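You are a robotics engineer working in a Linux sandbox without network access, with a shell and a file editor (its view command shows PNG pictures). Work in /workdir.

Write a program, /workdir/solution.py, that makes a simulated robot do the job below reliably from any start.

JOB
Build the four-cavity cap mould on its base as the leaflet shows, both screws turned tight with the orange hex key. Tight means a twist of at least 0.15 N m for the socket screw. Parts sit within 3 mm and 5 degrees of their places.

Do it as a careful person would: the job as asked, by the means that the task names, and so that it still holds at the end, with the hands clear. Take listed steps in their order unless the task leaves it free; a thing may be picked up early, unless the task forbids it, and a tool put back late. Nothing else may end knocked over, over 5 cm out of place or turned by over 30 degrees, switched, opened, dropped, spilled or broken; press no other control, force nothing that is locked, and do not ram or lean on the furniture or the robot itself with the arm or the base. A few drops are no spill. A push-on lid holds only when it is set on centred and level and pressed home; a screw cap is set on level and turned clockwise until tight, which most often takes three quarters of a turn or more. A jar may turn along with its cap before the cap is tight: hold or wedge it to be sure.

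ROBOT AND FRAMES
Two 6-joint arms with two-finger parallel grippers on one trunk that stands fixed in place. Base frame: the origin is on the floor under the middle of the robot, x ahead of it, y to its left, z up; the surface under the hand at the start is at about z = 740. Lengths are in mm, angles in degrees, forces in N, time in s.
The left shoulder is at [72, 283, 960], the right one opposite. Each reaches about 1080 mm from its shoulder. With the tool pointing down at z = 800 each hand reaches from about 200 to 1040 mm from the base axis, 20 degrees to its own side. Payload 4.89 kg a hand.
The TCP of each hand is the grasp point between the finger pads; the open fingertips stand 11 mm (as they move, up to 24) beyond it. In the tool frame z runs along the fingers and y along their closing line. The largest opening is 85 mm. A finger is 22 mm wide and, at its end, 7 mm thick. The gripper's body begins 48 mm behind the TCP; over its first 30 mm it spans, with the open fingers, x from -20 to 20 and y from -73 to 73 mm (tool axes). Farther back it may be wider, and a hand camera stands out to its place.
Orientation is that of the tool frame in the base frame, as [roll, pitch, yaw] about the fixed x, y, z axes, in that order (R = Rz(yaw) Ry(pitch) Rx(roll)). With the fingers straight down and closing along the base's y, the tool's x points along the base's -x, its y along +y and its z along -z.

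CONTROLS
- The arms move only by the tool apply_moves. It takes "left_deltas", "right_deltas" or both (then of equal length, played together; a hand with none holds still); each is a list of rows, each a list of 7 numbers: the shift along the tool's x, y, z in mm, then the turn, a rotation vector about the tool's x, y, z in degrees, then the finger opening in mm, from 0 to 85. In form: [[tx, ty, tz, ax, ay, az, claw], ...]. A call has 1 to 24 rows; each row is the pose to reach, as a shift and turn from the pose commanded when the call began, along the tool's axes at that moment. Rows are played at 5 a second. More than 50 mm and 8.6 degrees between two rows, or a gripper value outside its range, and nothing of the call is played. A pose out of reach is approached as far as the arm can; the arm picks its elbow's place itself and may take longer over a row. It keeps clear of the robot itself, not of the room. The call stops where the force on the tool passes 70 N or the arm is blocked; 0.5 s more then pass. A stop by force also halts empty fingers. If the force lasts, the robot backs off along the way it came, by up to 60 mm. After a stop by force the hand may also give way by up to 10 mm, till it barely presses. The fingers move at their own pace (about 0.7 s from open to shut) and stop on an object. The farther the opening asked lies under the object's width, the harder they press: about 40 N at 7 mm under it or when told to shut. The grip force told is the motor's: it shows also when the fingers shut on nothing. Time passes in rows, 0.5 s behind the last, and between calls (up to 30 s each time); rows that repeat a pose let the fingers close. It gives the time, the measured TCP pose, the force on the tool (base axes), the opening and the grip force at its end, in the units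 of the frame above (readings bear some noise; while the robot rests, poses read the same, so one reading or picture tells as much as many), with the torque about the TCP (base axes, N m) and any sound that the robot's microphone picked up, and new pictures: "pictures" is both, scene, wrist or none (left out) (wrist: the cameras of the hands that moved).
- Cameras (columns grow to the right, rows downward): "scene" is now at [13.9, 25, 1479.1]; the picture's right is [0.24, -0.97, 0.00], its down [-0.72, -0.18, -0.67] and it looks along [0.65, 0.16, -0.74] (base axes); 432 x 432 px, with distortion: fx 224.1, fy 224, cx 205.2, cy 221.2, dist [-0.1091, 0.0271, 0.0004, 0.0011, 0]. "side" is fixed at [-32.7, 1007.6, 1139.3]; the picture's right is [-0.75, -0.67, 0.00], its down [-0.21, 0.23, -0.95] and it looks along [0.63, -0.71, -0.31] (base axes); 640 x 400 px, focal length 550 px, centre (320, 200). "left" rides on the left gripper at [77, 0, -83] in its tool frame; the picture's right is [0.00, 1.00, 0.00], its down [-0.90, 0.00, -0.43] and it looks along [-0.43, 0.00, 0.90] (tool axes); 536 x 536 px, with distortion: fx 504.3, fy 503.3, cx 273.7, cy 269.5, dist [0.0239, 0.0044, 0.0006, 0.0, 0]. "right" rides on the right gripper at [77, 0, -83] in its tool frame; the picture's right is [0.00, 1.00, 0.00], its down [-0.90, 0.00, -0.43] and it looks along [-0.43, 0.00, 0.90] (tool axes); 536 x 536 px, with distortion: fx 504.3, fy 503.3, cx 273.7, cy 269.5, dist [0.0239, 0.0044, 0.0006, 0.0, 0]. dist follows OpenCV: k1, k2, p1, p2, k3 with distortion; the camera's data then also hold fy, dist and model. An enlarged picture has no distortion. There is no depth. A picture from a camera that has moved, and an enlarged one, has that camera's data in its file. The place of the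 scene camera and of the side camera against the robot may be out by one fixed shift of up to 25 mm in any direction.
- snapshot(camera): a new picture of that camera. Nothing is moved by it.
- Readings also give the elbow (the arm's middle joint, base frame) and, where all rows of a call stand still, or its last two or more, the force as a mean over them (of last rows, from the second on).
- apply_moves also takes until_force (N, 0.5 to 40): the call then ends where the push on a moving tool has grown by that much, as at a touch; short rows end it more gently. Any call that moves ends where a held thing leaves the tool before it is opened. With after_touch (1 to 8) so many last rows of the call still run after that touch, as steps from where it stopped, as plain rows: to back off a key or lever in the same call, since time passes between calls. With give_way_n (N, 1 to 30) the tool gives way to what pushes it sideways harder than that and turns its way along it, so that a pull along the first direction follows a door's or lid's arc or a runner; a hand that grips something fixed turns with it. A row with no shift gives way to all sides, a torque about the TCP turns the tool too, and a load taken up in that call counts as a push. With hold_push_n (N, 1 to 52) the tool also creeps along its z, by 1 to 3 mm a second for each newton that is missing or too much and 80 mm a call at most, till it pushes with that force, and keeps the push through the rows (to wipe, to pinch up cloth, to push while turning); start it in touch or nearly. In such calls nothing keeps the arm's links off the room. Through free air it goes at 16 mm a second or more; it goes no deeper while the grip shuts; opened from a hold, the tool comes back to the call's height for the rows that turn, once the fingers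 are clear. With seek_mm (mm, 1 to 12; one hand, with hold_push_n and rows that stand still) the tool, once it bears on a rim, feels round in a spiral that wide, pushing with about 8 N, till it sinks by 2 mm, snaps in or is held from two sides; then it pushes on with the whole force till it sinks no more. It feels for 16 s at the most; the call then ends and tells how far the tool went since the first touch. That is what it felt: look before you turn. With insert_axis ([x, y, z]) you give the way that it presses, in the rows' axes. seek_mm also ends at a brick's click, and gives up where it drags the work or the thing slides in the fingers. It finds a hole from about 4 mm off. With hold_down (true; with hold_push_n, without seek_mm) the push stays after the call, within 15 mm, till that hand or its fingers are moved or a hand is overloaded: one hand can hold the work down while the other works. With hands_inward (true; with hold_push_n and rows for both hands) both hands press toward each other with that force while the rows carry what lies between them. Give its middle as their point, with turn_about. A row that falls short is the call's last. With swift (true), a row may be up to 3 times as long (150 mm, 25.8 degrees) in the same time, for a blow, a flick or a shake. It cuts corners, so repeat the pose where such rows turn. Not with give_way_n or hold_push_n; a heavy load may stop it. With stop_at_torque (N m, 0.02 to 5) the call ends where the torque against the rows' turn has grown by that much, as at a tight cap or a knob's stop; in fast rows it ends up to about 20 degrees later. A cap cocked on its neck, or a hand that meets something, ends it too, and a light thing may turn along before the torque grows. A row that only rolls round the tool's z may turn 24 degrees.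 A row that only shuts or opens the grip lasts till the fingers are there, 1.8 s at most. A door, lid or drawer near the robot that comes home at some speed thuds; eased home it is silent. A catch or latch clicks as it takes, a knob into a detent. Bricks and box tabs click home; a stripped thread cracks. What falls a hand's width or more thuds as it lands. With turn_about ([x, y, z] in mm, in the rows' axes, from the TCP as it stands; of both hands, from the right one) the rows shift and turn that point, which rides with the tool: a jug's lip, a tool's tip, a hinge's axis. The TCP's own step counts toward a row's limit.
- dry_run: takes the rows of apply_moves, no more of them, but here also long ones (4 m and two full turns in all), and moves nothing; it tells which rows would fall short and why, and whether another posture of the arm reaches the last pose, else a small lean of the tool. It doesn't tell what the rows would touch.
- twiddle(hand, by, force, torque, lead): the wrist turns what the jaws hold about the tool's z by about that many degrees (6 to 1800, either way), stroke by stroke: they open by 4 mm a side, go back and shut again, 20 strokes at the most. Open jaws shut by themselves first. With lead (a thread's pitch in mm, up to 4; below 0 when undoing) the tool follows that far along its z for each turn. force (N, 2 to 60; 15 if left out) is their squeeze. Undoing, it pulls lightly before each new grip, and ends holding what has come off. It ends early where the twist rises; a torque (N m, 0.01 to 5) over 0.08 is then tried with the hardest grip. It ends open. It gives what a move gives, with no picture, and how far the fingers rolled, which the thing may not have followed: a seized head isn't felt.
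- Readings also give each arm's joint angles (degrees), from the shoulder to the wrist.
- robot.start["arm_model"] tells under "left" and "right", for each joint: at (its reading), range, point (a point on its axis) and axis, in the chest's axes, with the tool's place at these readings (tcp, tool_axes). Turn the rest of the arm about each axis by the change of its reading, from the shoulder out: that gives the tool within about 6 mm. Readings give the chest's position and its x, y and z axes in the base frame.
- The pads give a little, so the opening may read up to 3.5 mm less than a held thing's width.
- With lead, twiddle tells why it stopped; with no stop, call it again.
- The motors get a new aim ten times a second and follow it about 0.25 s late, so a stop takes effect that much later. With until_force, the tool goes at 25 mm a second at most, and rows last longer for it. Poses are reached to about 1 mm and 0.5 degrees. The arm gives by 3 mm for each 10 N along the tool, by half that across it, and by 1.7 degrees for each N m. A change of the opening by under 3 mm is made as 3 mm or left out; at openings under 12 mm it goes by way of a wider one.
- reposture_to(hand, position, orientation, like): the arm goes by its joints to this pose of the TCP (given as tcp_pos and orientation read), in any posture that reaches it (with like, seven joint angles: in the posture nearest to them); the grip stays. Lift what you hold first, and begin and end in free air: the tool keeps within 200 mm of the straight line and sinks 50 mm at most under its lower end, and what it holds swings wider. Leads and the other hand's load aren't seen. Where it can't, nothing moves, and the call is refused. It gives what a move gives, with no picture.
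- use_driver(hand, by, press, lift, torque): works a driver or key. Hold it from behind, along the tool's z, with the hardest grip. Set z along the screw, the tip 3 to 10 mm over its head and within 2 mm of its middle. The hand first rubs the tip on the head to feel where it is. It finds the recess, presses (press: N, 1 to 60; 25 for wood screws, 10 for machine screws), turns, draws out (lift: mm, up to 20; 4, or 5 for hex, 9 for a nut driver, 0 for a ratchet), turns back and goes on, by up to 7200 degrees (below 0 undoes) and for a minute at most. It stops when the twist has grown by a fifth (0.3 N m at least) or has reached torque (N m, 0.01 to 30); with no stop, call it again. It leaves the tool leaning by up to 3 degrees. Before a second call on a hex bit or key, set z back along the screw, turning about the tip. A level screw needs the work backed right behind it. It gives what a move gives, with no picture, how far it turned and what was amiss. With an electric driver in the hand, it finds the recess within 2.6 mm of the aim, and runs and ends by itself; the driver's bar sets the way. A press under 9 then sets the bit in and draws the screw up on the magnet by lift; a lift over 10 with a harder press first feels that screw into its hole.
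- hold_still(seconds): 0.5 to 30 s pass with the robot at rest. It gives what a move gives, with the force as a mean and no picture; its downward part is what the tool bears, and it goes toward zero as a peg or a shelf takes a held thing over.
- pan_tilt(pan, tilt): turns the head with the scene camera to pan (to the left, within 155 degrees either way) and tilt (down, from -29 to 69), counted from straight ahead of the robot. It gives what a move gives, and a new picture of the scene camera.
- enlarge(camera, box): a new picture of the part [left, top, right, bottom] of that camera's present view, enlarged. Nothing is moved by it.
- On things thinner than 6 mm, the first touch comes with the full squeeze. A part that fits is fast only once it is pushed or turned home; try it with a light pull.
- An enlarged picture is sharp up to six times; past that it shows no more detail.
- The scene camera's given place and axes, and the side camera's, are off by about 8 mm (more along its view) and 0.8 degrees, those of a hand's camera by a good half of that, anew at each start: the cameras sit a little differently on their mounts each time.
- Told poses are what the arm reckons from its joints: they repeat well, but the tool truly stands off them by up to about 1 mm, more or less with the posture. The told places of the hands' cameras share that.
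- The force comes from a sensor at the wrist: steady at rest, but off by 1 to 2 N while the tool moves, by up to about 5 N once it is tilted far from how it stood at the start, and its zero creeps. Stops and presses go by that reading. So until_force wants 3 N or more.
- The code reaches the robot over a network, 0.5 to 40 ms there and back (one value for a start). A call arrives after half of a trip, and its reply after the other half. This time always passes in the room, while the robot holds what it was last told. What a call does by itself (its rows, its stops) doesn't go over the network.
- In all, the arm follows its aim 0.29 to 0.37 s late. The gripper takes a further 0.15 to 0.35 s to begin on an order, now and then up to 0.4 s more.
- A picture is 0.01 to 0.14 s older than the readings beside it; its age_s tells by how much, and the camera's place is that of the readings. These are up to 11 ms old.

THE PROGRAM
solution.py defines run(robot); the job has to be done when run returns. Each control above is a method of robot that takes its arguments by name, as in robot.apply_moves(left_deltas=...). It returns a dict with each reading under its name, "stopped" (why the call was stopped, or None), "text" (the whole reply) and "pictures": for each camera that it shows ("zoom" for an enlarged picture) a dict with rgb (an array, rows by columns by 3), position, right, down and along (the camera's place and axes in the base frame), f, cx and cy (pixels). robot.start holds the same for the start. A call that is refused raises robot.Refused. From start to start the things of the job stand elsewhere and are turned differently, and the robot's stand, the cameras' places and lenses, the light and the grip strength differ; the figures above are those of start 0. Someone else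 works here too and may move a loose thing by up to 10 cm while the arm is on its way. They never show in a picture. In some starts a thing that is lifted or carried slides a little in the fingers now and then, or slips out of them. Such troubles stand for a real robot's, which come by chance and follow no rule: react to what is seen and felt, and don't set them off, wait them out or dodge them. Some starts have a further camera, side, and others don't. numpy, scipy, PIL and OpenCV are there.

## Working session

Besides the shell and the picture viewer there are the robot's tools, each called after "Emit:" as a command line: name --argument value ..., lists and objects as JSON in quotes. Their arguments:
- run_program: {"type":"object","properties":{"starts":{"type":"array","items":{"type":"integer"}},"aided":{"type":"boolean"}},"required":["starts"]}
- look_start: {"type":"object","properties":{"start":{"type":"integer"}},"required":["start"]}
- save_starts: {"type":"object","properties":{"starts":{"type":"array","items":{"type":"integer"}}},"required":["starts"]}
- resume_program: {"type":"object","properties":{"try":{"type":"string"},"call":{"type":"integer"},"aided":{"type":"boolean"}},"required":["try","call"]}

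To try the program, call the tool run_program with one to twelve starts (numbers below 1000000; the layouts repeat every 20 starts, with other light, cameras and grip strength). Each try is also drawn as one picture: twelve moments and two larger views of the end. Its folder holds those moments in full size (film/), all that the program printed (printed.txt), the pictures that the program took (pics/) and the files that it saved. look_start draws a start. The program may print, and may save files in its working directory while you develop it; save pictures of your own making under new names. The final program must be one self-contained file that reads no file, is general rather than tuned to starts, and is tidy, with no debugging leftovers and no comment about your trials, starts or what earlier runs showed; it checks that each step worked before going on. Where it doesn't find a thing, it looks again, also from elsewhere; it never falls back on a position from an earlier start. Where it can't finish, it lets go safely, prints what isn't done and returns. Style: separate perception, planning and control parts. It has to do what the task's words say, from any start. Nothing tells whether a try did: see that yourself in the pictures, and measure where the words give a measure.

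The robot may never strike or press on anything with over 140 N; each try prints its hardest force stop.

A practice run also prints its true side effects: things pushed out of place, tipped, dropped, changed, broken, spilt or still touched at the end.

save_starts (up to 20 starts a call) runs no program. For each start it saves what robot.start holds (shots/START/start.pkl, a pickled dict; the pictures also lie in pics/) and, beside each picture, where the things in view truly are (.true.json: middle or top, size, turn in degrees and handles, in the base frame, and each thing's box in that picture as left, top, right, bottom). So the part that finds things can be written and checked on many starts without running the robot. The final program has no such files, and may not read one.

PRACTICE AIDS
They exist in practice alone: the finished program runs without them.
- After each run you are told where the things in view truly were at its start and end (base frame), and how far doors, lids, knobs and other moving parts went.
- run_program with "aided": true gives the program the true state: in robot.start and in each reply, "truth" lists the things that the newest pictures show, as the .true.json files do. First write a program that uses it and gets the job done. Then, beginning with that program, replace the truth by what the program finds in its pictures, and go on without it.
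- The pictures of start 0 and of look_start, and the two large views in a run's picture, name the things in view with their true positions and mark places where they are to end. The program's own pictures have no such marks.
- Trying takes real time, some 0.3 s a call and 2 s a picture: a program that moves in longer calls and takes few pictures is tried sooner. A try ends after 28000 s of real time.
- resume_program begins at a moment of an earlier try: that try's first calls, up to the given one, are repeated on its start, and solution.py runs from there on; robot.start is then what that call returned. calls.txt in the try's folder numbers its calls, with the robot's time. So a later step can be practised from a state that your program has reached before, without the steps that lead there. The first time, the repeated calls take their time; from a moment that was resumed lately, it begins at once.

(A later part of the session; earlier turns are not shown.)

```bash
cd /workdir && cat src/40_planning.py
```

```text
# ======================================================================================
# Planning
# ======================================================================================

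TABLE_LEVEL = 740.0  # until it is measured
ROW_SHIFT, ROW_TURN = 42.0, 8.0  # the longest step between two poses of a path
MOST_LEAN = 68.0  # of a hand that grips or lets go
STROKE = 300.0  # of the key; its flats then stand as before
JOINT_RANGES = np.array([[-170, 170], [-95, 112], [-180, 180], [12, 164], [-66, 273], [-170, 170], [-175, 175]])


class Mishap(Exception):
    """A step did not work out."""


@dataclass(frozen=True)
class Posture:
    """One arm with its wrist folded one way. Flipped, it reaches nearer to its own axis."""

    side: str
    flipped: bool = False

    @property
    def outward(self):
        return 1.0 if self.side == "left" else -1.0

    @property
    def root(self):
        return np.array([60.0, 420.0 * self.outward, 960.0])

    def wrist(self, tool):
        """The azimuth of the arm's plane and the end of the forearm."""
        centre = apply(tool, [0, 0, -242.0])
        spread = max(length((centre - self.root)[:2]), 134.0)
        azimuth = bearing(centre - self.root) + self.outward * np.degrees(np.arcsin(134.0 / spread))
        link = unit(np.cross(tool[:3, 2], turn(z=azimuth)[:3, 1])) * (-1 if self.flipped else 1)
        return azimuth, link, centre - 100.0 * link

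    def housings(self, tool):
        """The middles of the two wrist joints next to the forearm."""
        azimuth, _, forearm_end = self.wrist(tool)
        return forearm_end, forearm_end + 127.0 * self.outward * turn(z=azimuth)[:3, 1]

    def joints(self, tool):
        azimuth, link, forearm_end = self.wrist(tool)
        ahead, across = turn(z=azimuth)[:3, :2].T
        x, z = (forearm_end - self.root) @ ahead, (forearm_end - self.root)[2]
        elbow = np.arccos(np.clip((x * x + z * z - 425**2 - 392**2) / (2 * 425 * 392), -1, 1))
        shoulder = np.arctan2(x, z) - np.arctan2(392 * np.sin(elbow), 425 + 392 * np.cos(elbow))
        pitch = np.degrees(shoulder + elbow + np.arctan2(link[2], link @ ahead))
        yaw = np.degrees(np.arccos(self.outward * tool[:3, 2] @ across)) * (-1 if self.flipped else 1)
        roll = self.outward * bearing(-link @ tool[:3, :2])
        return np.array([-self.outward * azimuth, np.degrees(shoulder), 0.0, np.degrees(elbow),
                         wrap(pitch - 104) + 104, wrap(180 - yaw), roll])

    def own_links(self, tool):
        """The parts of the arm that its hand could run into, each as a rod: start, end, radius."""
        frame = turn(z=self.wrist(tool)[0])
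        shoulder = self.root - 138 * self.outward * frame[:3, 1]
        upper_arm = (frame @ turn(y=self.joints(tool)[1]))[:3, 2]
        return [(self.root - 160 * UP, self.root + 20 * UP, 76), (self.root, shoulder, 70),
                (shoulder, shoulder + 400 * upper_arm, 76)]

    def slack(self, tool):
        """How many degrees the joint nearest to its end has left; below 0 the pose is out of reach."""
        joints = self.joints(tool)
        return min((joints - JOINT_RANGES[:, 0]).min(), (JOINT_RANGES[:, 1] - joints).min())

    def heading_for(self, position, roll):
        """The heading at which the last joint reads roll, the tool pointing down."""
        return self.wrist(tool_down(position, 0))[0] + self.outward * roll + (180 if self.flipped else 0)

    def above(self, pose):
        return tool_down(pose[:3, 3] + 30 * UP, self.heading_for(pose[:3, 3], 0.0))

    def around(self, radius, azimuth, height, roll=0.0):
        """A pose so far from the arm's axis and so many degrees to its own side."""
        position = [*(self.root + radius * turn(z=self.outward * azimuth)[:3, 0])[:2], height]
        return tool_down(position, self.heading_for(position, roll))

    def sweep(self, start, goal):
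        """A path round the arm's axis, the hand turning the way that its last joint allows."""
        ends = []
        for tool in (start, goal):
            lean, heading = lean_and_heading(tool)
            offset = tool[:3, 3] - self.root
            usual = self.wrist(tool)[0] + self.outward * self.joints(tool)[6] + (180 if self.flipped else 0)
            ends.append([length(offset[:2]), bearing(offset), offset[2], usual + wrap(heading - usual), *lean])
        change = np.abs(np.subtract(*ends))
        arc = np.radians(change[1]) * max(ends[0][0], ends[1][0])
        rows = int(1 + max(length([change[0], arc, change[2]]) / ROW_SHIFT, (change[3] + length(change[4:])) / ROW_TURN))
        return [shift(*self.root + apply(turn(z=angle), [radius, 0, z])) @ turn(*lean) @ tool_down([0, 0, 0], heading)
                for radius, angle, z, heading, *lean in np.linspace(*ends, rows + 1)]


POSTURES = {Posture("left"): 0.0, Posture("right"): 1.5, Posture("left", True): 12.0, Posture("right", True): 13.0}


def straight(start, goal, row_shift=ROW_SHIFT):
    """The poses after the start on the straight way to the goal."""
    step = step_of(inverse(start) @ goal)
    rows = int(1 + max(length(step[:3]) / row_shift, length(step[3:]) / ROW_TURN))
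    return [start @ motion(step * share) for share in np.arange(1, rows + 1) / rows]


class Hand:
    """The room that a hand takes up, with what it holds: balls in the tool frame."""

    def __init__(self, posture, opening, held=None):
        self.posture = posture
        sections = np.concatenate([finger_sections(opening, side) for side in (-1, 1)], axis=1)
        points = [sections.reshape(-1, 3), ((sections[1:] + sections[:-1]) / 2).reshape(-1, 3)]
        if held:
            points.append(held.skin[::3])
        points = np.vstack(points)
        self.balls = np.vstack([np.c_[points, np.zeros(len(points))], HAND_BODY])
        self.radii = np.r_[self.balls[:, 3], 60, 60]

    def centres(self, tools):
        return np.array([np.vstack([apply(tool, self.balls[:, :3]), *self.posture.housings(tool)]) for tool in tools])

    def room(self, tools, things, horizon=30.0):
        """The least gap to the things over all these poses of the tool."""
        centres = self.centres(tools)
        return min([horizon] + [(thing.distance(centres, horizon + 60) - self.radii).min() for thing in things])

    def lowest(self, tools):
        return (self.centres(tools)[..., 2] - self.radii).min()

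    def slack(self, tools):
        """The least slack of the joints; each 2 mm of room from the arms themselves count as a degree."""
        resting_arm = Thing(PARKED_ARM, shift(195, -400 * self.posture.outward, 960))
        gaps = [(distance_to_segment(centres, start, end) - self.radii).min() - radius
                for tool, centres in zip(tools, self.centres(tools)) for start, end, radius in self.posture.own_links(tool)]
        return min(self.room(tools, [resting_arm], 60) / 2, min(gaps) / 2, *map(self.posture.slack, tools))


@dataclass(eq=False)
class Hold(Thing):
    """A thing between the fingers, its pose in the tool frame."""

    width: float


@dataclass
class Grasp:
    posture: Posture
    hold: Hold
    spin: float  # of the hand about the thing's own axis
    opening: float
    cost: float

    def tool(self, pose, height=0.0):
        """The tool with its fingers round a thing at this pose, or backed off from there by a height."""
        tool = pose @ turn(z=self.spin) @ inverse(self.hold.pose)
        way = pose[:3, 2] if Thing(self.hold.shape, pose).upright else unit(UP - tool[2, 1] * tool[:3, 1])
        return shift(*height * way) @ tool


def hold_by(shape, tips, width):
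    """The hold for a pose of the fingertips in the thing's frame."""
    return Hold(shape, inverse(tips @ shift(z=-fingertips(width))), width)


def usual_holds(shape):
    """The holds by which an upright thing is worked with: the plain one, then those for tight corners."""
    if shape.round:
        variants = [(0, 0), (4, 0), (-4, 0), (0, 12), (0, -12), (0, 24), (0, -24)]
    elif shape is KEY:  # leaning a little, so that the camera sees the tip past the handle
        variants = [(0, -8), (-6, -5), (-12, -3)]
    else:
        variants = [(0, 0), (15, 0), (-15, 0)]
    return [hold_by(shape, shift(offset, 0, shape.grip_level + 0.19 * abs(tilt)) @ turn(y=180 + tilt), shape.grip_width)
            for offset, tilt in variants]


def leaning_holds(thing, leans, camera_sides, spot):
    """Holds across a spot of a thing's axis, the hand leaning toward the thing's top; deep ones first."""
    shape = thing.shape
    yaw, width = (90, KEY_HANDLE.height) if shape is KEY else (0, shape.grip_width)
    return [hold_by(shape, level(spot, yaw) @ turn(y=180 + thing.tilt - lean) @ shift(-5 * np.sign(lean), 0, depth)
                    @ turn(z=side), width)
            for depth, lean, side in product((11, 7, 4, 2), leans, camera_sides) if depth < 0.6 * shape.height]


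def righting_holds(thing):
    """The holds that bring a thing a step nearer to being used. Leaning now saves leaning later."""
    if thing.upright:
        return usual_holds(thing.shape)
    if thing.shape is KEY:
        return leaning_holds(thing, (55, 50, 62), [180], KEY_HEAD)
    return leaning_holds(thing, (32, 42, 24), [0], thing.shape.waist)


def makeshift_holds(thing):
    """Holds that do for lifting a thing out of an awkward place."""
    shape, middle = thing.shape, thing.shape.bounds.mean(0)
    if shape is KEY:
        return leaning_holds(thing, (0, 25, -25), (0, 180), KEY_HEAD) + [
            hold_by(KEY, shift(x, 0, 110) @ turn(x=90) @ turn(z=side) @ shift(z=depth), 20.0)
            for depth, x, side in product((7, 2), (-19, 19), (0, 180))]
    if not shape.round:
        return [hold_by(shape, shift(x, 0, shape.height - depth) @ turn(y=180), shape.grip_width)
                for x, depth in product((0, 20, -20, 40, -40), (10, 6))]
    by_ends = [hold_by(shape, shift(*middle) @ turn(y=270) @ turn(z=side) @ shift(offset, 0, depth), shape.height)
               for depth, offset, side in product((9, 4), (0, 7, -7), (90, -90))]
    spots = [shape.waist, middle, shape.height * UP - shape.waist] if shape is PILLAR else [shape.waist]
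    return members(leaning_holds(thing, (0, 18, -18, -35), (0, 180), spot) for spot in spots) + by_ends


def stances(shape):
    """The poses in which a thing may be let go on the table, the best first. A flat ring tips over by itself."""
    if shape is KEY:
        return [shape.resting(turn(x=87))]
    tilts = [0] if not shape.round else [0, 30, 48, 90] if shape.height < shape.radius else [0, 90]
    return [shape.resting(turn(y=tilt)) for tilt in tilts]


def view_pose(target, heading, tilt, distance):
    """The tool pose from which the hand's camera has the target in the middle of its picture."""
    tool = tool_down([0, 0, 0], heading, tilt)
    return shift(*np.subtract(target, apply(tool @ CAMERA, [0, 0, distance]))) @ tool


def calibration_poses(posture, target, things):
    """Close views of a target from all round, the hand upright and leaning by turns."""
    hand, poses = Hand(posture, WIDE_OPEN), []
    for roll, tilt in ((135, 22), (67, 0), (0, 22), (-67, 0), (-135, 22)):
        trials = [view_pose(target, posture.heading_for(target, roll), tilt, distance) for distance in range(190, 400, 30)]
        poses += [tool for tool in trials if posture.slack(tool) > 4 and hand.room([tool], things, 40) >= 40][:1]
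    return poses


def poses_around(hand, target, things, distance, floor):
    """Views of a target from four sides, as slanting and as near as the room above a floor allows."""
    poses = []
    for roll in (135, 45, -45, -135):
        trials = (view_pose(target, hand.posture.heading_for(target, roll), tilt, distance + more)
                  for tilt in (-5, 10, 50, 30) for more in (0, 40, 90, 150))
        poses += islice((tool for tool in trials if hand.lowest([tool]) > floor and hand.slack([tool]) > 5
                         and hand.room([tool], things, 35) >= 35), 1)
    return poses


def lookout(hand, above, things):
    """A pose beside the one above a seat, from which the camera sees past a small held part."""
    tool = above @ shift(x=-20)
    while hand.room([tool], things) < 12:
        tool = raised(tool, 10)
    return tool


def pin_lookout(hand, above, target, things):
    """The pose nearest to the one above a seat from which the camera sees a target beside a held plate."""
    tools = []
    for depth, aside, row in product((140, 170, 210, 260), (-0.43, 0.43), (-0.3, -0.1, 0.05)):
        tools.append(shift(*target - apply(above @ CAMERA, depth * np.array([aside, row, 1]))) @ above)
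    return min(tools, key=lambda tool: length((tool - above)[:3, 3])
               + 1000 * (hand.room([tool], things) < 22 or hand.slack([tool]) < 2))


def stroke_start(posture, spot):
    """An upright key at a spot, turned as far back as the hand has to be before a stroke."""
    return level(spot, posture.heading_for(spot, STROKE / 2 * posture.outward))


def can_stroke(posture, head):
    start, grip = stroke_start(posture, head), inverse(usual_holds(KEY)[0].pose)
    tools = [start @ level(height * UP, -angle) @ grip for angle in np.linspace(0, STROKE, 11) for height in (0, 30)]
    return Hand(posture, KEY.grip_width).slack(tools) > 1


def key_before(spot, hold, height):
    """The pose of an upright key, its tip so high, at which the camera sees the tip against a spot."""
    ray = spot[:3, :3] @ apply(inverse(hold), CAMERA[:3, 3])
    return shift(*ray * height / ray[2]) @ spot


def survey_poses(side, table, round_number):
    """High views of one half of the table; each further round looks from between the earlier ones."""
    spots = ([(620, -60), (330, -60), (360, -320), (620, -320)] if side == "right"
             else [(360, 620), (620, 600), (620, 260), (330, 260)])
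    dx, dy, heading = [(0, 0, 0), (60, -110, 30), (90, 110, -30)][round_number % 3]
    return [view_pose([x + dx, y + dy, table], heading, 12 if x > 500 else 25, 515) for x, y in spots]


class Bench:
    """What is known of the table and of the things on it, and the ways of a hand among them."""

    def __init__(self):
        self.table = TABLE_LEVEL
        self.groups, self.lost = [], whole_kit()  # what a hand holds is in neither
        self.mould, self.holder = [next(group for group in self.lost if group[0].shape is shape)
                                   for shape in (BASE, HOLDER)]
        self.bare = np.zeros((0, 2))  # spots of the table with bare wood all around
        self.borders = np.zeros((0, 3))  # the lines that bound the table
        self.seated = {}  # the thing that was put in each seat
        self.refused = []  # (posture, goal) of the moves that could not be made

    @property
    def things(self):
        return members(self.groups)

    def loose(self, shape):
        return [thing for thing in self.things if thing.shape is shape and thing not in self.mould]

    def besides(self, *things):
        return [other for other in self.things if other not in things]

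    def group_of(self, thing):
        return next(group for group in self.groups if thing in group)

    def take(self, thing):
        self.group_of(thing).remove(thing)
        self.groups = [group for group in self.groups if group]

    def add(self, thing, group):
        group.append(thing)
        if group not in self.groups:
            self.groups.append(group)

    def lose(self, group):
        if group in self.groups:
            self.groups.remove(group)
            self.lost.append(group)

    def mislay(self, thing):
        self.take(thing)
        self.lost.append([thing])

    def lose_vanished(self, views):
        """Gives up the things in whose place the views show bare wood."""
        for group in list(self.groups):
            shares = [colour_share(view, group[0], WOOD) for view in views if view.shows(group[0].top[None])[0]]
            if group[0].shape is not LEAFLET and shares and np.median(shares) > 0.7:
                self.lose(group)

    def discover(self, views, groups):
        found = discover(views, groups, self.table, self.things)
        self.groups, self.lost = self.groups + found, [group for group in self.lost if group not in found]

    def recover(self, group, thing):
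        """Enters a lost part where it was found. What seems to stand on the table is taken to do just that."""
        foot, axis = thing.pose[:3, 3], thing.pose[:3, 2]
        if thing.tilt < (5 if thing.shape.round else 1) and foot[2] < self.table + 2.5:
            thing.pose = level([*foot[:2], self.table], bearing(thing.pose[:2, 0]))
        elif thing.shape.round:
            thing.pose = level(foot, bearing(axis)) @ turn(y=thing.tilt)
        self.lost.remove(group)
        self.groups.append([thing])

    @property
    def headroom(self):
        """The level above which the hand is clear of whatever stands where it is not known to."""
        return self.table + max([65] + [thing.shape.height + 50 for thing in members(self.lost)])

    def top_plate(self):
        return [thing for thing in self.mould if not thing.shape.round][-1]

    def pins(self):
        """The two outermost parts that the next plate goes over."""
        pins = sorted((thing for thing in self.mould if thing.shape in (CORE, PILLAR)),
                      key=lambda thing: thing.top @ self.mould[0].pose[:3, 0])
        return pins[0], pins[-1]

    def vacated(self):
        return [seat for seat, thing in self.seated.items() if thing not in self.mould]

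    def seat_pose(self, seat):
        if seat.shape.round:
            pose = self.top_plate().pose @ shift(x=seat.x)
            return level([*pose[:2, 3], self.table + seat.level], bearing(pose[:2, 0]))
        first, last = (pin.top[:2] for pin in self.pins())
        return level([*(first + last) / 2, self.table + seat.level], bearing(last - first))

    def tight_head(self, screw):
        """The top of a screw once it is tight."""
        base = self.mould[0].pose
        holes = [base @ shift(x, 0, BASE.height + RETAINER.height + SCREW_HEAD) for x in SCREW_XS]
        return min(holes, key=lambda hole: apart(hole, screw.pose))[:3, 3]

    def ledge(self, screw):
        """A spot on the bare top of the base, beside a screw."""
        return self.tight_head(screw) + self.mould[0].pose[:3, :3] @ [0, 42, -RETAINER.height - SCREW_HEAD]

    def set_level(self, table):
        move_things(self.things, shift(z=table - self.table))
        self.table = table

    def map_wood(self, views):
        plan = Plan(views, self.table, 5.0)
        _, patches = cv2.connectedComponents(cv2.erode(np.uint8(plan.share(WOOD) > 0.4), np.ones((3, 3))))
        top = patches == np.bincount(patches[patches > 0]).argmax()
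        reach = 5.0 * cv2.distanceTransform(np.uint8(top), cv2.DIST_L2, 5)
        self.bare = plan.points[::6, ::6, :2][reach[::6, ::6] > 30]
        self.borders = ConvexHull(plan.points[top][:, :2]).equations

    def over_table(self, points):
        return (points[..., :2] @ self.borders[:, :2].T + self.borders[:, 2] < 0).all(-1)

    def free_places(self, thing, near):
        """The thing at spots of the table with room for it and the fingers, the nearest first."""
        spots = sorted(self.bare[self.bare[:, 0] > 270], key=lambda spot: length(spot - near[:2]))
        for spot, yaw in product(spots, [0] if thing.shape.round and thing.tilt < 1 else range(0, 360, 24)):
            place = Thing(thing.shape, level([*spot, self.table], yaw) @ thing.pose)
            points = place.skin[::4]
            if (length(points[:, None, :2] - self.bare).min(1).max() < 45
                    and all(other.distance(points, 22).min() >= 22 for other in self.things)):
                yield place

    def resting_place(self, posture, held, near, takers):
        """Where and how to set a held part down, upright if the hold allows, for one of the takers."""
        for resting in (Thing(held.shape, stance) for stance in stances(held.shape)):
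            for thing in self.free_places(resting, near) if abs(180 - held.tilt - resting.tilt) < MOST_LEAN else []:
                placings = self.grasps(posture, thing, [held])
                if placings and any(self.grasps(taker, thing, righting_holds(thing)) for taker in takers):
                    return thing.pose, placings[0]
        raise Mishap(f"there is no free spot for the {held.shape.name}")

    def route(self, hand, start, goal):
        """Up, across well above the table and clear of all things, and down; None if there is no way."""
        least_slack = min(2.0, hand.slack([start]) - 0.5)
        for height in min(start[2, 3], goal[2, 3]) + np.arange(0, 400, 15):
            across = hand.posture.sweep(*[raised(tool, max(0, height - tool[2, 3])) for tool in (start, goal)])
            if (hand.lowest(across) >= self.headroom
                    and hand.room(across, self.things) >= 22 and hand.slack(across) > least_slack):
                up = straight(start, across[0]) if height > start[2, 3] else []
                down = straight(across[-1], goal) if height > goal[2, 3] else []
                return up + across[1:] + down
        return None

    def grasps(self, posture, thing, holds, roll=0.0):
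        """The ways for this arm to have its fingers round a thing, coming from above; the best first."""
        others = [other for other in self.things if other.shape is not thing.shape or length(other.middle - thing.middle) > 8]
        found = []
        for rank, (hold, gap) in enumerate(product(holds, (16, 8))):
            opening = min(hold.width + gap, WIDE_OPEN)
            hand = Hand(posture, opening)
            for spin in range(0, 360, 15 if thing.shape.round else 180):
                grasp = Grasp(posture, hold, spin, opening, POSTURES[posture] + rank / 2)
                tool = grasp.tool(thing.pose)
                askew = abs(tool[2, 1])
                if (angle_between(tool[:3, 2], -UP) > MOST_LEAN or askew > 0.6
                        or hand.lowest([tool]) < self.table + 0.5 or abs(posture.joints(tool)[6]) > 163):
                    continue
                slack = hand.slack([tool, raised(tool, 100 if posture.flipped else 170)])
                room = slack > 1.5 and hand.room([grasp.tool(thing.pose, height) for height in (0, 15, 35, 60, 90)], others)
                failures = sum(2 + tool[:3, 0] @ goal[:3, 0] for by, goal in self.refused
                               if by == posture and apart(tool, goal) < 90)
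                if room > 0.8 and failures < 7:
                    hidden = not unhidden(thing.top[None], apply(raised(tool, 60), CAMERA[:3, 3]), others)[0]
                    grasp.cost += (20 / room + 15 / slack + 20 * hidden + 20 * askew + 7 * failures
                                   + abs(posture.joints(tool)[6] - roll) / 100)
                    found.append(grasp)
            if any(grasp.cost < POSTURES[posture] + rank / 2 + 5 for grasp in found):
                break
        return sorted(found, key=lambda grasp: grasp.cost)
```

```bash
cd /workdir && cat src/50_control.py src/70_job.py dev.py; ps aux | grep ev4 | head; cat tmp/ev4.txt | wc
```

```text
# ======================================================================================
# Control
# ======================================================================================


class Arm:
    """Moves one arm. Rows count from the pose last commanded, so that pose is kept track of."""

    def __init__(self, robot, side):
        self.robot, self.side, self.reading = robot, side, robot.start
        self.camera, self.claw = Camera(), WIDE_OPEN
        self.table = TABLE_LEVEL  # by this arm's reckoning
        self.bias, self.looks = np.zeros(3), 0  # how the readings stand off the poses told with pictures
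        self.first_view = self.look()
        self.commanded, self.agreements = self.pose, 1

    def read(self, name):
        return np.array(self.reading[f"{self.side}_{name}"], float)

    @property
    def pose(self):
        pose = shift(*self.read("tcp_pos") + self.bias)
        pose[:3, :3] = Rotation.from_euler("xyz", self.read("orientation"), degrees=True).as_matrix()
        return pose

    @property
    def posture(self):
        return Posture(self.side, bool(self.read("joint angles")[5] < 0))

    @property
    def opening(self):
        return float(self.read("grip_width"))

    def rows(self, poses):
        steps = np.array([step_of(inverse(self.commanded) @ pose) for pose in poses])
        for earlier, later in zip(steps[:, 3:], steps[1:, 3:]):
            if length(later - earlier) > 180:  # past half a turn
                later -= 360 * unit(later)
        return {f"{self.side}_deltas": [[*step, float(self.claw)] for step in steps.tolist()]}

    def can_follow(self, path):
        sparse = path[::-1 - len(path) // 24][::-1]
        return "would fall short" not in self.robot.dry_run(**self.rows(sparse))["text"]

    def play(self, poses, **options):
        """One call through these poses. Tells whether the last of them was reached."""
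        self.reading = self.robot.apply_moves(**self.rows(poses), **options)
        miss = step_of(inverse(poses[-1]) @ self.pose)
        on_track = length(miss[:3]) < 1.3 and length(miss[3:]) < 0.8 and not self.reading["stopped"]
        self.agreements = min(self.agreements + 1, 8) if on_track and "hold_push_n" not in options else 1
        self.commanded = poses[-1] @ motion(miss / self.agreements)
        return length(miss[:3]) < 6 and length(miss[3:]) < 3

    def follow(self, path, **options):
        """Along a path of any length, coming to rest at its end."""
        path = path + path[-1:]
        return all(self.play(path[first:first + 21], **options) for first in range(0, len(path), 21))

    def glide(self, goal, row_shift=25.0):
        return self.follow(straight(self.commanded, goal, row_shift))

    def settle(self, goal):
        """Comes down onto a pose in steps, each making up for how far the joints lagged in the last."""
        for height in (8, 4, 0):
            self.glide(raised(goal, height) @ inverse(self.pose) @ self.commanded)

    def feel(self, goal, force, row_shift):
        """Straight toward a pose, until it is reached or something is touched."""
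        path = straight(self.commanded, goal, max(row_shift, length(goal[:3, 3] - self.commanded[:3, 3]) / 23))
        self.play(path, until_force=force)

    def seek(self, radius, force, direction):
        """Pushes, and feels round for the hole."""
        axis = [float(value) for value in direction @ self.commanded[:3, :3]]
        self.play([self.commanded] * 4, hold_push_n=force, seek_mm=radius, insert_axis=axis)

    def set_claw(self, opening):
        self.claw = min(opening, WIDE_OPEN)
        self.play([self.commanded])

    def flip_wrist(self):
        """Changes to the other posture, the tool ending where it is."""
        like = Posture(self.side, not self.posture.flipped).joints(self.pose)
        self.reading = self.robot.reposture_to(hand=self.side, position=self.read("tcp_pos").tolist(),
                                               orientation=self.read("orientation").tolist(), like=like.tolist())
        self.commanded, self.agreements = self.pose, 1

    def view_of(self, picture):
        view = View(picture, self.camera, self.opening)
        self.looks += 1
        self.bias = self.bias + (view.tool - self.pose)[:3, 3] / self.looks
        return view

    def look(self):
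        return self.view_of(self.robot.snapshot(camera=self.side)["pictures"][self.side])

    def look_closer(self, point, radius):
        """An enlarged view of what lies around a point."""
        view = self.first_view
        point = apply(view.tool @ inverse(self.pose), point)
        half = np.clip(radius / view.pixel_size(point), 45, view.size.min() / 2)
        middle = np.clip(view.project(point), half, view.size - half)
        box = [int(value) for value in np.r_[middle - half, middle + half]]
        return self.view_of(self.robot.enlarge(camera=self.side, box=box)["pictures"]["zoom"])


# ======================================================================================
# The job
# ======================================================================================

ATTEMPTS = 8


def persist(worker, step):
    """Repeats a step until it has worked. At every other attempt a held thing is taken afresh."""
    for attempt in range(ATTEMPTS):
        try:
            if attempt and (attempt % 2 == 0 or worker.bench.mould in worker.bench.lost):
                worker.put_down()
            if attempt and not worker.held:
                worker.look_over(worker.arm.pose[:3, 3])
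            for seat in worker.bench.vacated():
                worker.install(seat)
            return step()
        except Mishap as mishap:
            if attempt == ATTEMPTS - 1:
                raise
            print(f"{mishap}; trying again")


def steps_of(worker):
    def fitting(seats):
        return [(f"fit the {seat.shape.name}", partial(worker.install, seat)) for seat in seats]

    return ([("find the parts", worker.take_stock)] + fitting(BEFORE_TIGHTENING)
            + [("tighten a screw", partial(worker.tighten, number)) for number in range(2)]
            + [("put the key back", worker.put_key_back)] + fitting(AFTER_TIGHTENING))


def run(robot):
    worker = Worker(robot)
    steps = steps_of(worker)
    try:
        while steps:
            persist(worker, steps[0][1])
            del steps[0]
    except (Mishap, robot.Refused) as mishap:
        print(f"Stopped: {mishap}. Not done: " + ", ".join(name for name, _ in steps))
    else:
        print("The mould is built.")
    with suppress(Mishap, robot.Refused):
        worker.put_down()
        worker.park()
# ---------------- development tail ----------------
import pickle, time, os, json
np.set_printoptions(precision=2, suppress=True, linewidth=200)
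CFG = json.load(open('/workdir/cfg.json'))
SEATS = BEFORE_TIGHTENING + AFTER_TIGHTENING
SHAPES = {s.name: s for s in list(globals().values()) if isinstance(s, Shape)}


class Counted:
    def __init__(self, robot):
        self._r, self.n = robot, 0
    def __getattr__(self, name):
        a = getattr(self._r, name)
        if name in ('start', 'Refused'):
            return a
        def call(**k):
            self.n += 1
            r = a(**k)
            if r.get('stopped') and 'force on the tool changed' not in r['stopped'] and 'sank' not in r['stopped'] or 'out of reach' in r['text'] or 'fall short' in r['text'] or 'sound' in r['text']:
                print('   !', self.n, ' | '.join(l for l in r['text'].split('\n') if not l.startswith(('left_', 'right_', 'chest', 'head', 'time', 'left joints', 'right joints')))[:260])
            return r
        return call


def _note(self, *values, pivot=None):
    out = []
    for v in values:
        if isinstance(v, Fit):
            p = self.arm.pose if pivot is None else pivot
            out.append('%.2f/%d %s' % (v.support, v.count, step_of(inverse(p) @ v.move @ p).round(2) + 0))
        else:
            out.append('%.2f' % v if isinstance(v, float) else str(v)[:60])
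    print('  ', self.robot.n, *out)
    if values[0] in ('hold', 'refit', 'trim', 'tip', 'examine', 'closer', 'grasp'):
        LOG.append((self.robot.n, values[:1], _state(self)))
Worker.note = _note
LOG = []


def _state(w):
    b = w.bench
    return dict(table=b.table, things=[(t.shape.name, t.pose) for t in b.things], mould=[b.things.index(t) for t in b.mould if t in b.things], bare=b.bare, borders=b.borders,
                groups=[[(t.shape.name, t.pose) for t in g] for g in b.groups], lost=[[(t.shape.name, t.pose) for t in g] for g in b.lost],
                seated=[(SEATS.index(s), b.mould.index(t)) for s, t in b.seated.items() if t in b.mould], side=w.arm.side, held=w.held and (w.held.shape.name, w.held.pose), n=w.robot.n, opening=w.arm.opening,
                arms={s: dict(cam=dict(a.camera.__dict__), claw=a.claw, table=a.table, bias=a.bias, looks=a.looks, commanded=a.commanded, agreements=a.agreements) for s, a in w.arms.items()})


def _restore(w, st):
    b = w.bench
    b.table, b.bare = st['table'], st['bare'] if st['bare'].shape[1] == 2 else st['bare'][st['bare'][:, 2] > 35, :2]
    b.borders = st.get('borders', b.borders)
    if 'groups' in st:
        b.groups, b.lost = [[[Thing(SHAPES[n], p) for n, p in g] for g in st[k]] for k in ('groups', 'lost')]
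    else:
        things = [Thing(SHAPES[n], p) for n, p in st['things']]
        mould = [things[i] for i in st['mould']]
        holder = [t for t in things if t.shape is HOLDER] + [t for t in things if t.shape in (PILLAR, SPRUE, KEY) and t not in mould]
        b.groups, b.lost = [mould, holder] + [[t] for t in things if t not in mould + holder], []
    b.mould, b.holder = [next(g for g in b.groups + b.lost if g[0].shape is s) for s in (BASE, HOLDER)]
    b.seated = {SEATS[i]: b.mould[j] for i, j in st.get('seated', [])}
    w.arm, w.held = w.arms[st['side']], st['held'] and Thing(SHAPES[st['held'][0]], st['held'][1])
    w.robot.n += CFG.get('call', st['n'])
    for s, d in st['arms'].items():
        d = dict(d)
        w.arms[s].camera.__dict__.update(d.pop('cam'))
        if length((d['commanded'] - w.arms[s].pose)[:3, 3]) > 2:
            d.update(commanded=w.arms[s].pose, claw=0 if w.held and s == w.arm.side else w.arms[s].opening)
        w.arms[s].__dict__.update(d)


_steps_of, _run = steps_of, run


def steps_of(worker):
    steps = list(enumerate(_steps_of(worker)))
    if CFG.get('resume'):
        _restore(worker, pickle.load(open(f"/workdir/runs/{CFG['resume']}/states.pkl", 'rb'))[CFG['step']])
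        steps = steps[CFG['step']:]
    if CFG.get('script'):
        steps = [(CFG['step'], ('script', lambda: exec(open('/workdir/tmp/' + CFG['script']).read(), {**globals(), 'w': worker})))]
    steps = [s for s in steps if s[0] < CFG.get('until', 99)]
    states = {}
    def wrapped(i, name, step):
        def go():
            states.setdefault(i, _state(worker))
            pickle.dump(states, open('states.pkl', 'wb'))
            print(f"#{i} {name} call {worker.robot.n} t {worker.arm.reading['time']} {worker.arm.side}")
            try:
                step()
            finally:
                states[i + 1] = _state(worker)
                pickle.dump(states, open('states.pkl', 'wb'))
                pickle.dump(LOG, open('log.pkl', 'wb'))
            if i == 0:
                print('table', [a.table for a in worker.arms.values()], [step_of(a.camera.mount) for a in worker.arms.values()], [a.bias for a in worker.arms.values()], [g[0].shape.name for g in worker.bench.lost])
        return go
    return [(name, wrapped(i, name, step)) for i, (name, step) in steps]


def run(robot):
    import io, contextlib, traceback
    t = time.time()
    with open('log.txt', 'w', buffering=1) as f, contextlib.redirect_stdout(f):
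        try:
            _run(Counted(robot))
        except Exception:
            print('CRASH', traceback.format_exc()[-1200:])
    lines = open('log.txt').read().split('\n')
    print('\n'.join(l[:200] for l in lines if l and not l.startswith(('  ', '#', 'table')))[-CFG.get("tail", 900):], '| seeks', sum(' seek ' in l for l in lines), '| real %.0f s' % (time.time() - t))
agent     6648  0.0  0.0   4320  2644 ?        S    08:37   0:00 grep ev4
      0       0       0
```

```bash
cd /workdir && sed -n 1,290p src/60_skills.py
```

```text
# ======================================================================================
# Skills: looking and handling, each step checked
# ======================================================================================

SEEN = 0.45  # the least edge support of a thing that counts as found
PLAIN = 0.55  # the same for a thing against a clear background
GLIMPSED = 0.3  # the same for a thing that has been felt, too
HOME = 1.5  # how near to its level a part must come to count as seated
SIGHTING_HEIGHT = 40.0  # of the key's tip over the light face against which it is seen


class Worker:
    """Both arms, one working at a time, and what they know of the bench."""

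    def __init__(self, robot):
        self.robot, self.bench = robot, Bench()
        self.arms = {side: Arm(robot, side) for side in ("left", "right")}
        self.arm = self.arms["left"]
        self.held = None
        self.surveyed, self.rounds = [], 0

    # ---- getting about ----

    def hand(self):
        return Hand(self.arm.posture, self.arm.opening if self.held else self.arm.claw, self.held)

    def travel(self, goal, onward=()):
        """Goes to a pose from which the arm can also reach the onward ones, if need be first away from the trunk."""
        arm, route = self.arm, partial(self.bench.route, self.hand())
        for stops in ([], [shift(x=120) @ arm.commanded]):
            legs = [route(*ends) for ends in zip([arm.commanded, *stops], [*stops, goal])]
            if all(legs) and arm.can_follow([*members(legs), *onward]):
                arrived = arm.follow(members(legs))
                self.check_grip()
                if arrived:
                    return
        self.bench.refused.append((arm.posture, goal))
        raise Mishap(f"the {arm.side} arm has no clear way")

    def glide(self, goal):
        arrived = self.arm.glide(goal)
        self.check_grip()
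        if not arrived:
            raise Mishap(f"the {self.arm.side} arm fell short")

    def feel(self, goal, force, row_shift=2.0):
        self.arm.feel(goal, force, row_shift)
        self.check_grip()

    def check_grip(self):
        if self.held and (self.arm.opening < 4 or "left the tool" in str(self.arm.reading["stopped"])):
            thing, self.held = self.held, None
            self.bench.lost.append([thing])
            raise Mishap(f"the {thing.shape.name} slipped out of the fingers")

    def park(self):
        self.travel(self.arm.posture.around(400, 62, self.bench.table + 330))

    def use(self, posture):
        if posture.side != self.arm.side:
            self.park()
            self.arm = self.arms[posture.side]
            self.bench.set_level(self.arm.table)
        for radius, roll in product((330, 400), (90, -90)):
            if self.arm.posture != posture:
                self.travel(self.arm.posture.around(radius, 10, self.bench.table + 200, roll))
                with suppress(self.robot.Refused):
                    self.arm.flip_wrist()
        if self.arm.posture != posture:
            raise Mishap("the wrist could not be flipped")

    # ---- finding things ----

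    def views_from(self, tools, look=None):
        views = []
        for tool in tools:
            with suppress(Mishap):
                self.travel(tool)
                if self.arm.claw < WIDE_OPEN:
                    self.arm.set_claw(WIDE_OPEN)
                views.append((look or self.arm.look)())
        return views

    def views_around(self, spot, distance, look=None):
        tools = poses_around(Hand(self.arm.posture, WIDE_OPEN), spot, self.bench.things, distance, self.bench.headroom)
        return self.views_from(tools if self.arm.read("joint angles")[6] > 0 else tools[::-1], look)

    def survey(self):
        """Looks over the whole table with both hands, each time from other places."""
        views = []
        for side in sorted(self.arms, key=lambda side: side == self.arm.side):
            self.use(Posture(side))
            own_views = self.views_from(survey_poses(side, self.bench.table, self.rounds))
            if self.arm.camera.wood is None:
                self.arm.camera.learn_wood(own_views)
            views += own_views
        self.rounds += 1
        return views

    def take_stock(self):
        for _ in range(3):
            if self.bench.lost:
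                self.surveyed += self.survey()
                self.bench.discover(self.surveyed, self.bench.lost)
        if self.bench.mould in self.bench.lost:
            raise Mishap("the mould base was not found")
        self.bench.map_wood(self.surveyed)
        for side in ("right", "left"):
            if not self.arms[side].camera.calibrated:
                self.use(Posture(side))
                self.calibrate()

    def calibrate(self):
        """Measures how the working hand's camera sits, by views of a large thing from all round."""
        bench, camera = self.bench, self.arm.camera
        choices = [calibration_poses(self.arm.posture, group[0].top, bench.things)
                   for group in (bench.mould, bench.holder) if group in bench.groups]
        views = [view for view in self.surveyed if view.camera is camera] + self.views_from(max(choices, key=len))
        landmarks = [group for group in bench.groups if group[0].shape is not LEAFLET]
        for group, move in zip(landmarks, calibrate(camera, views, [group[0] for group in landmarks])):
            move_things(group, move)
        bench.table = self.arm.table = bench.mould[0].pose[2, 3]

    def look_over(self, spot):
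        """Looks for what is lost, first around a spot and then all over the table."""
        bench = self.bench
        self.search(self.views_around(np.r_[spot[:2], bench.table], 320))
        if bench.lost:
            self.search(self.survey())

    def search(self, views):
        bench = self.bench
        if not views:
            return
        bench.lose_vanished(views)
        bench.discover(views, [group for group in bench.lost if not group[0].shape.grip_width])
        for group in [group for group in bench.lost if group[0].shape.grip_width]:
            for spot in Search(views, bench.things, bench.table).suspect_spots(group[0].shape, bench.over_table, 2):
                if group in bench.lost:
                    self.examine(group, spot)

    def examine(self, group, spot):
        """Looks closely from all sides whether a lost part lies at a spot, and how."""
        bench, shape = self.bench, group[0].shape
        side = min(self.arms, key=lambda side: abs(length((Posture(side).root - spot)[:2]) - 560) - 120 * (side == self.arm.side))
        self.use(Posture(side))
        if len(views := self.views_around(spot, 210 if shape.round else 330)) < 2:
            return
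        search = Search(views, bench.things, bench.table)
        merit, thing = max(members(search.candidates(shape, spot) for spot in search.suspect_spots(shape, bench.over_table, 2)),
                           key=lambda pair: pair[0], default=(0.0, None))
        self.note("examine", shape.name, merit, spot, thing and thing.middle, thing and thing.tilt)
        if merit < (GLIMPSED if shape.colour == STEEL and shape.round else SEEN):
            return
        if shape.round:
            closer = partial(self.arm.look_closer, thing.middle, np.hypot(shape.radius, shape.height / 2) + 6)
            views = self.views_around(thing.middle, 210, closer) or views
            ways_up = [thing, thing.overturned()] if shape.reversible else [thing]
            fits = [freely_fitted(views, way, bench.things) for way in ways_up]
            fit, thing = max(fits, key=lambda pair: pair[0].support)
            self.note("closer", *[pair[0].support for pair in fits], thing.middle, thing.tilt)
            if fit.support < GLIMPSED:
                return
        bench.recover(group, thing)

    def obstacles(self, view, things):
        return self.bench.besides(*things) + (moved([self.held], view.tool) if self.held else [])

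    def refit(self, view, group, reach):
        """Updates a group that stands on the table, or gives it up as lost."""
        fit = on_table(view, group, reach, self.obstacles(view, group))
        first = moved(group, fit.move)[0]
        self.note("refit", first.shape.name, fit)
        wrong_colour = first.shape.round and colour_share(view, first, first.shape.colour) < 0.3
        if fit.support < (SEEN if first.upright else GLIMPSED) or wrong_colour:
            self.bench.lose(group)
            raise Mishap(f"the {first.shape.name} is not where it was")
        if len(group) == 1 or max(apart(fit.move @ end, end) for end in ends_of(first)) > 2.0:
            move_things(group, fit.move)
        if len(group) > 1:  # what rides on the first thing has play, so that one has the last word
            fit = on_table(view, group[:1], 1.0, self.obstacles(view, group[:1]))
            self.note("own", fit)
            if fit.count >= 60 and fit.support >= SEEN:
                move_things(group, fit.move)

    def trim(self, view, thing, leeway, least=SEEN):
        """Updates a thing that has a little play in its seat. Tells whether it was seen."""
        pivot = thing.pose @ shift(z=min(15.0, thing.shape.height))
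        fit = Locator([view], [thing], pivot, leeway, self.obstacles(view, [thing])).best()
        self.note("trim", thing.shape.name, fit)
        if fit.support >= SEEN:
            move_things([thing], fit.move)
        return fit.support >= least

    def confirm(self, thing):
        """Updates a thing that is about to be picked up, and what carries it."""
        view, group = self.arm.look(), self.bench.group_of(thing)
        self.refit(view, group, 10.0 if thing.upright else 3.0)
        if thing is not group[0] and not self.trim(view, thing, PLAY_IN_HOLDER[thing.shape]):
            self.bench.mislay(thing)
            raise Mishap(f"the {thing.shape.name} was not seen in the holder")

    def check_mould(self, view):
        bench = self.bench
        self.refit(view, bench.mould, 4.0)
        if bench.top_plate().shape is not BASE:
            self.trim(view, bench.top_plate(), [1.5, 1.5, 0, 0, 0, 0.6])

    def check_seated(self, thing):
        shape = thing.shape
        view = self.arm.look_closer(thing.top, shape.radius + 15) if shape.round else self.arm.look()
        if not self.trim(view, thing, [2, 2, 0, 0, 0, 0 if shape.round else 1], GLIMPSED):
            self.bench.mislay(thing)
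            raise Mishap(f"the {shape.name} is not seen in its place")

    def check_pins(self, above):
        """Measures the tops of the two parts over which the held plate has to go."""
        for pin in self.bench.pins():
            self.travel(pin_lookout(self.hand(), above, pin.top, self.bench.things))
            if not self.trim(self.arm.look_closer(pin.top, pin.shape.radius + 15), pin, [4, 4, 0, 0, 0, 0]):
                self.put_down()
                self.travel(raised(self.arm.posture.above(pin.pose), pin.shape.height + 40))
                self.check_mould(self.arm.look())
                self.check_seated(pin)
                raise Mishap(f"the {pin.shape.name} was not seen beside the plate")

    def check_hold(self):
        """Measures how the held part sits in the fingers. Tells how far its foot has slid or swung."""
        held, shape = self.held, self.held.shape
        extent = np.hypot(shape.radius, shape.height / 2) + 14
        view = self.arm.look_closer(apply(self.arm.pose, held.middle), extent) if shape.round else self.arm.look()
        pivot, yaw = view.tool @ shift(*apply(held.pose, shape.waist)), 0 if shape.round else 1
        near, far = [Locator([view], moved([held], view.tool), pivot, leeway, self.bench.things, held=True).best()
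                     for leeway in ([1.5, 1, 0.5, 1, 2, yaw], [8, 1, 10, 1, 32, yaw])]
        fit = far if far.support > near.support + 0.08 else near
        self.note("hold", shape.name, near, far, pivot=pivot)
        if fit.support < GLIMPSED:
            raise Mishap(f"the {shape.name} was not made out in the fingers")
        before, held.pose = ends_of(held), inverse(view.tool) @ fit.move @ view.tool @ held.pose
        return length(np.subtract(ends_of(held), before)[:, :3, 3]).max()

    # ---- picking up and setting down ----

    def best_grasp(self, thing, postures, holds):
        options = [grasp for posture in postures for grasp in self.bench.grasps(posture, thing, holds)[:1]]
        return min(options, default=None, key=lambda grasp: grasp.cost + (grasp.posture != self.arm.posture))

    def approach(self, thing, postures, holds):
        """Brings the open fingers just above a thing, looking on the way. Gives the grasp, if there is one."""
        shape = thing.shape
        clear = 6 + (shape.height - shape.grip_level if thing.upright else min(np.ptp(thing.skin[:, 2]), 40))
        for _ in range(3):
            grasp, expected = self.best_grasp(thing, postures, holds), thing.pose
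            if not grasp:
                return None
            self.note("grasp", grasp.posture.side, grasp.posture.flipped, holds.index(grasp.hold), len(holds), grasp.cost)
            self.use(grasp.posture)
            self.arm.claw = grasp.opening
            self.travel(grasp.tool(thing.pose, clear + (40 if shape.round else 60)), [grasp.tool(thing.pose)])
            self.confirm(thing)
            if apart(thing.pose, expected) < 6:
                expected = thing.pose
                self.feel(grasp.tool(thing.pose, clear), 6, 4.0)
                self.confirm(thing)
                if apart(thing.pose, expected) < 3:
                    return grasp
        raise Mishap(f"the {shape.name} does not stay in its place")

    def pick(self, thing, postures, holds):
        """Lifts a thing by one of the holds. Tells whether any of the postures could get at it."""
        grasp, shape = self.approach(thing, postures, holds), thing.shape
        if not grasp:
            return False
        tool = grasp.tool(thing.pose)
        self.feel(tool, 6, 4.0)
        arrived = self.arm.pose[2, 3] < tool[2, 3] + 2.5
        if arrived:
            self.arm.set_claw(0)
        if abs(self.arm.opening - grasp.hold.width + 0.7) > 2.5:
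            self.arm.set_claw(grasp.opening)
            self.glide(grasp.tool(thing.pose, 70))
            self.bench.refused.append((grasp.posture, tool))
            self.bench.mislay(thing)
            raise Mishap(f"the fingers did not {'close on' if arrived else 'get round'} the {shape.name}")
        offset = (inverse(self.arm.pose) @ thing.pose - grasp.hold.pose) @ np.r_[shape.waist, 1]
        self.bench.take(thing)
        self.held = Hold(shape, shift(offset[0], 0, offset[2]) @ grasp.hold.pose, grasp.hold.width)
        self.glide(grasp.tool(thing.pose, 45))
        return True
```

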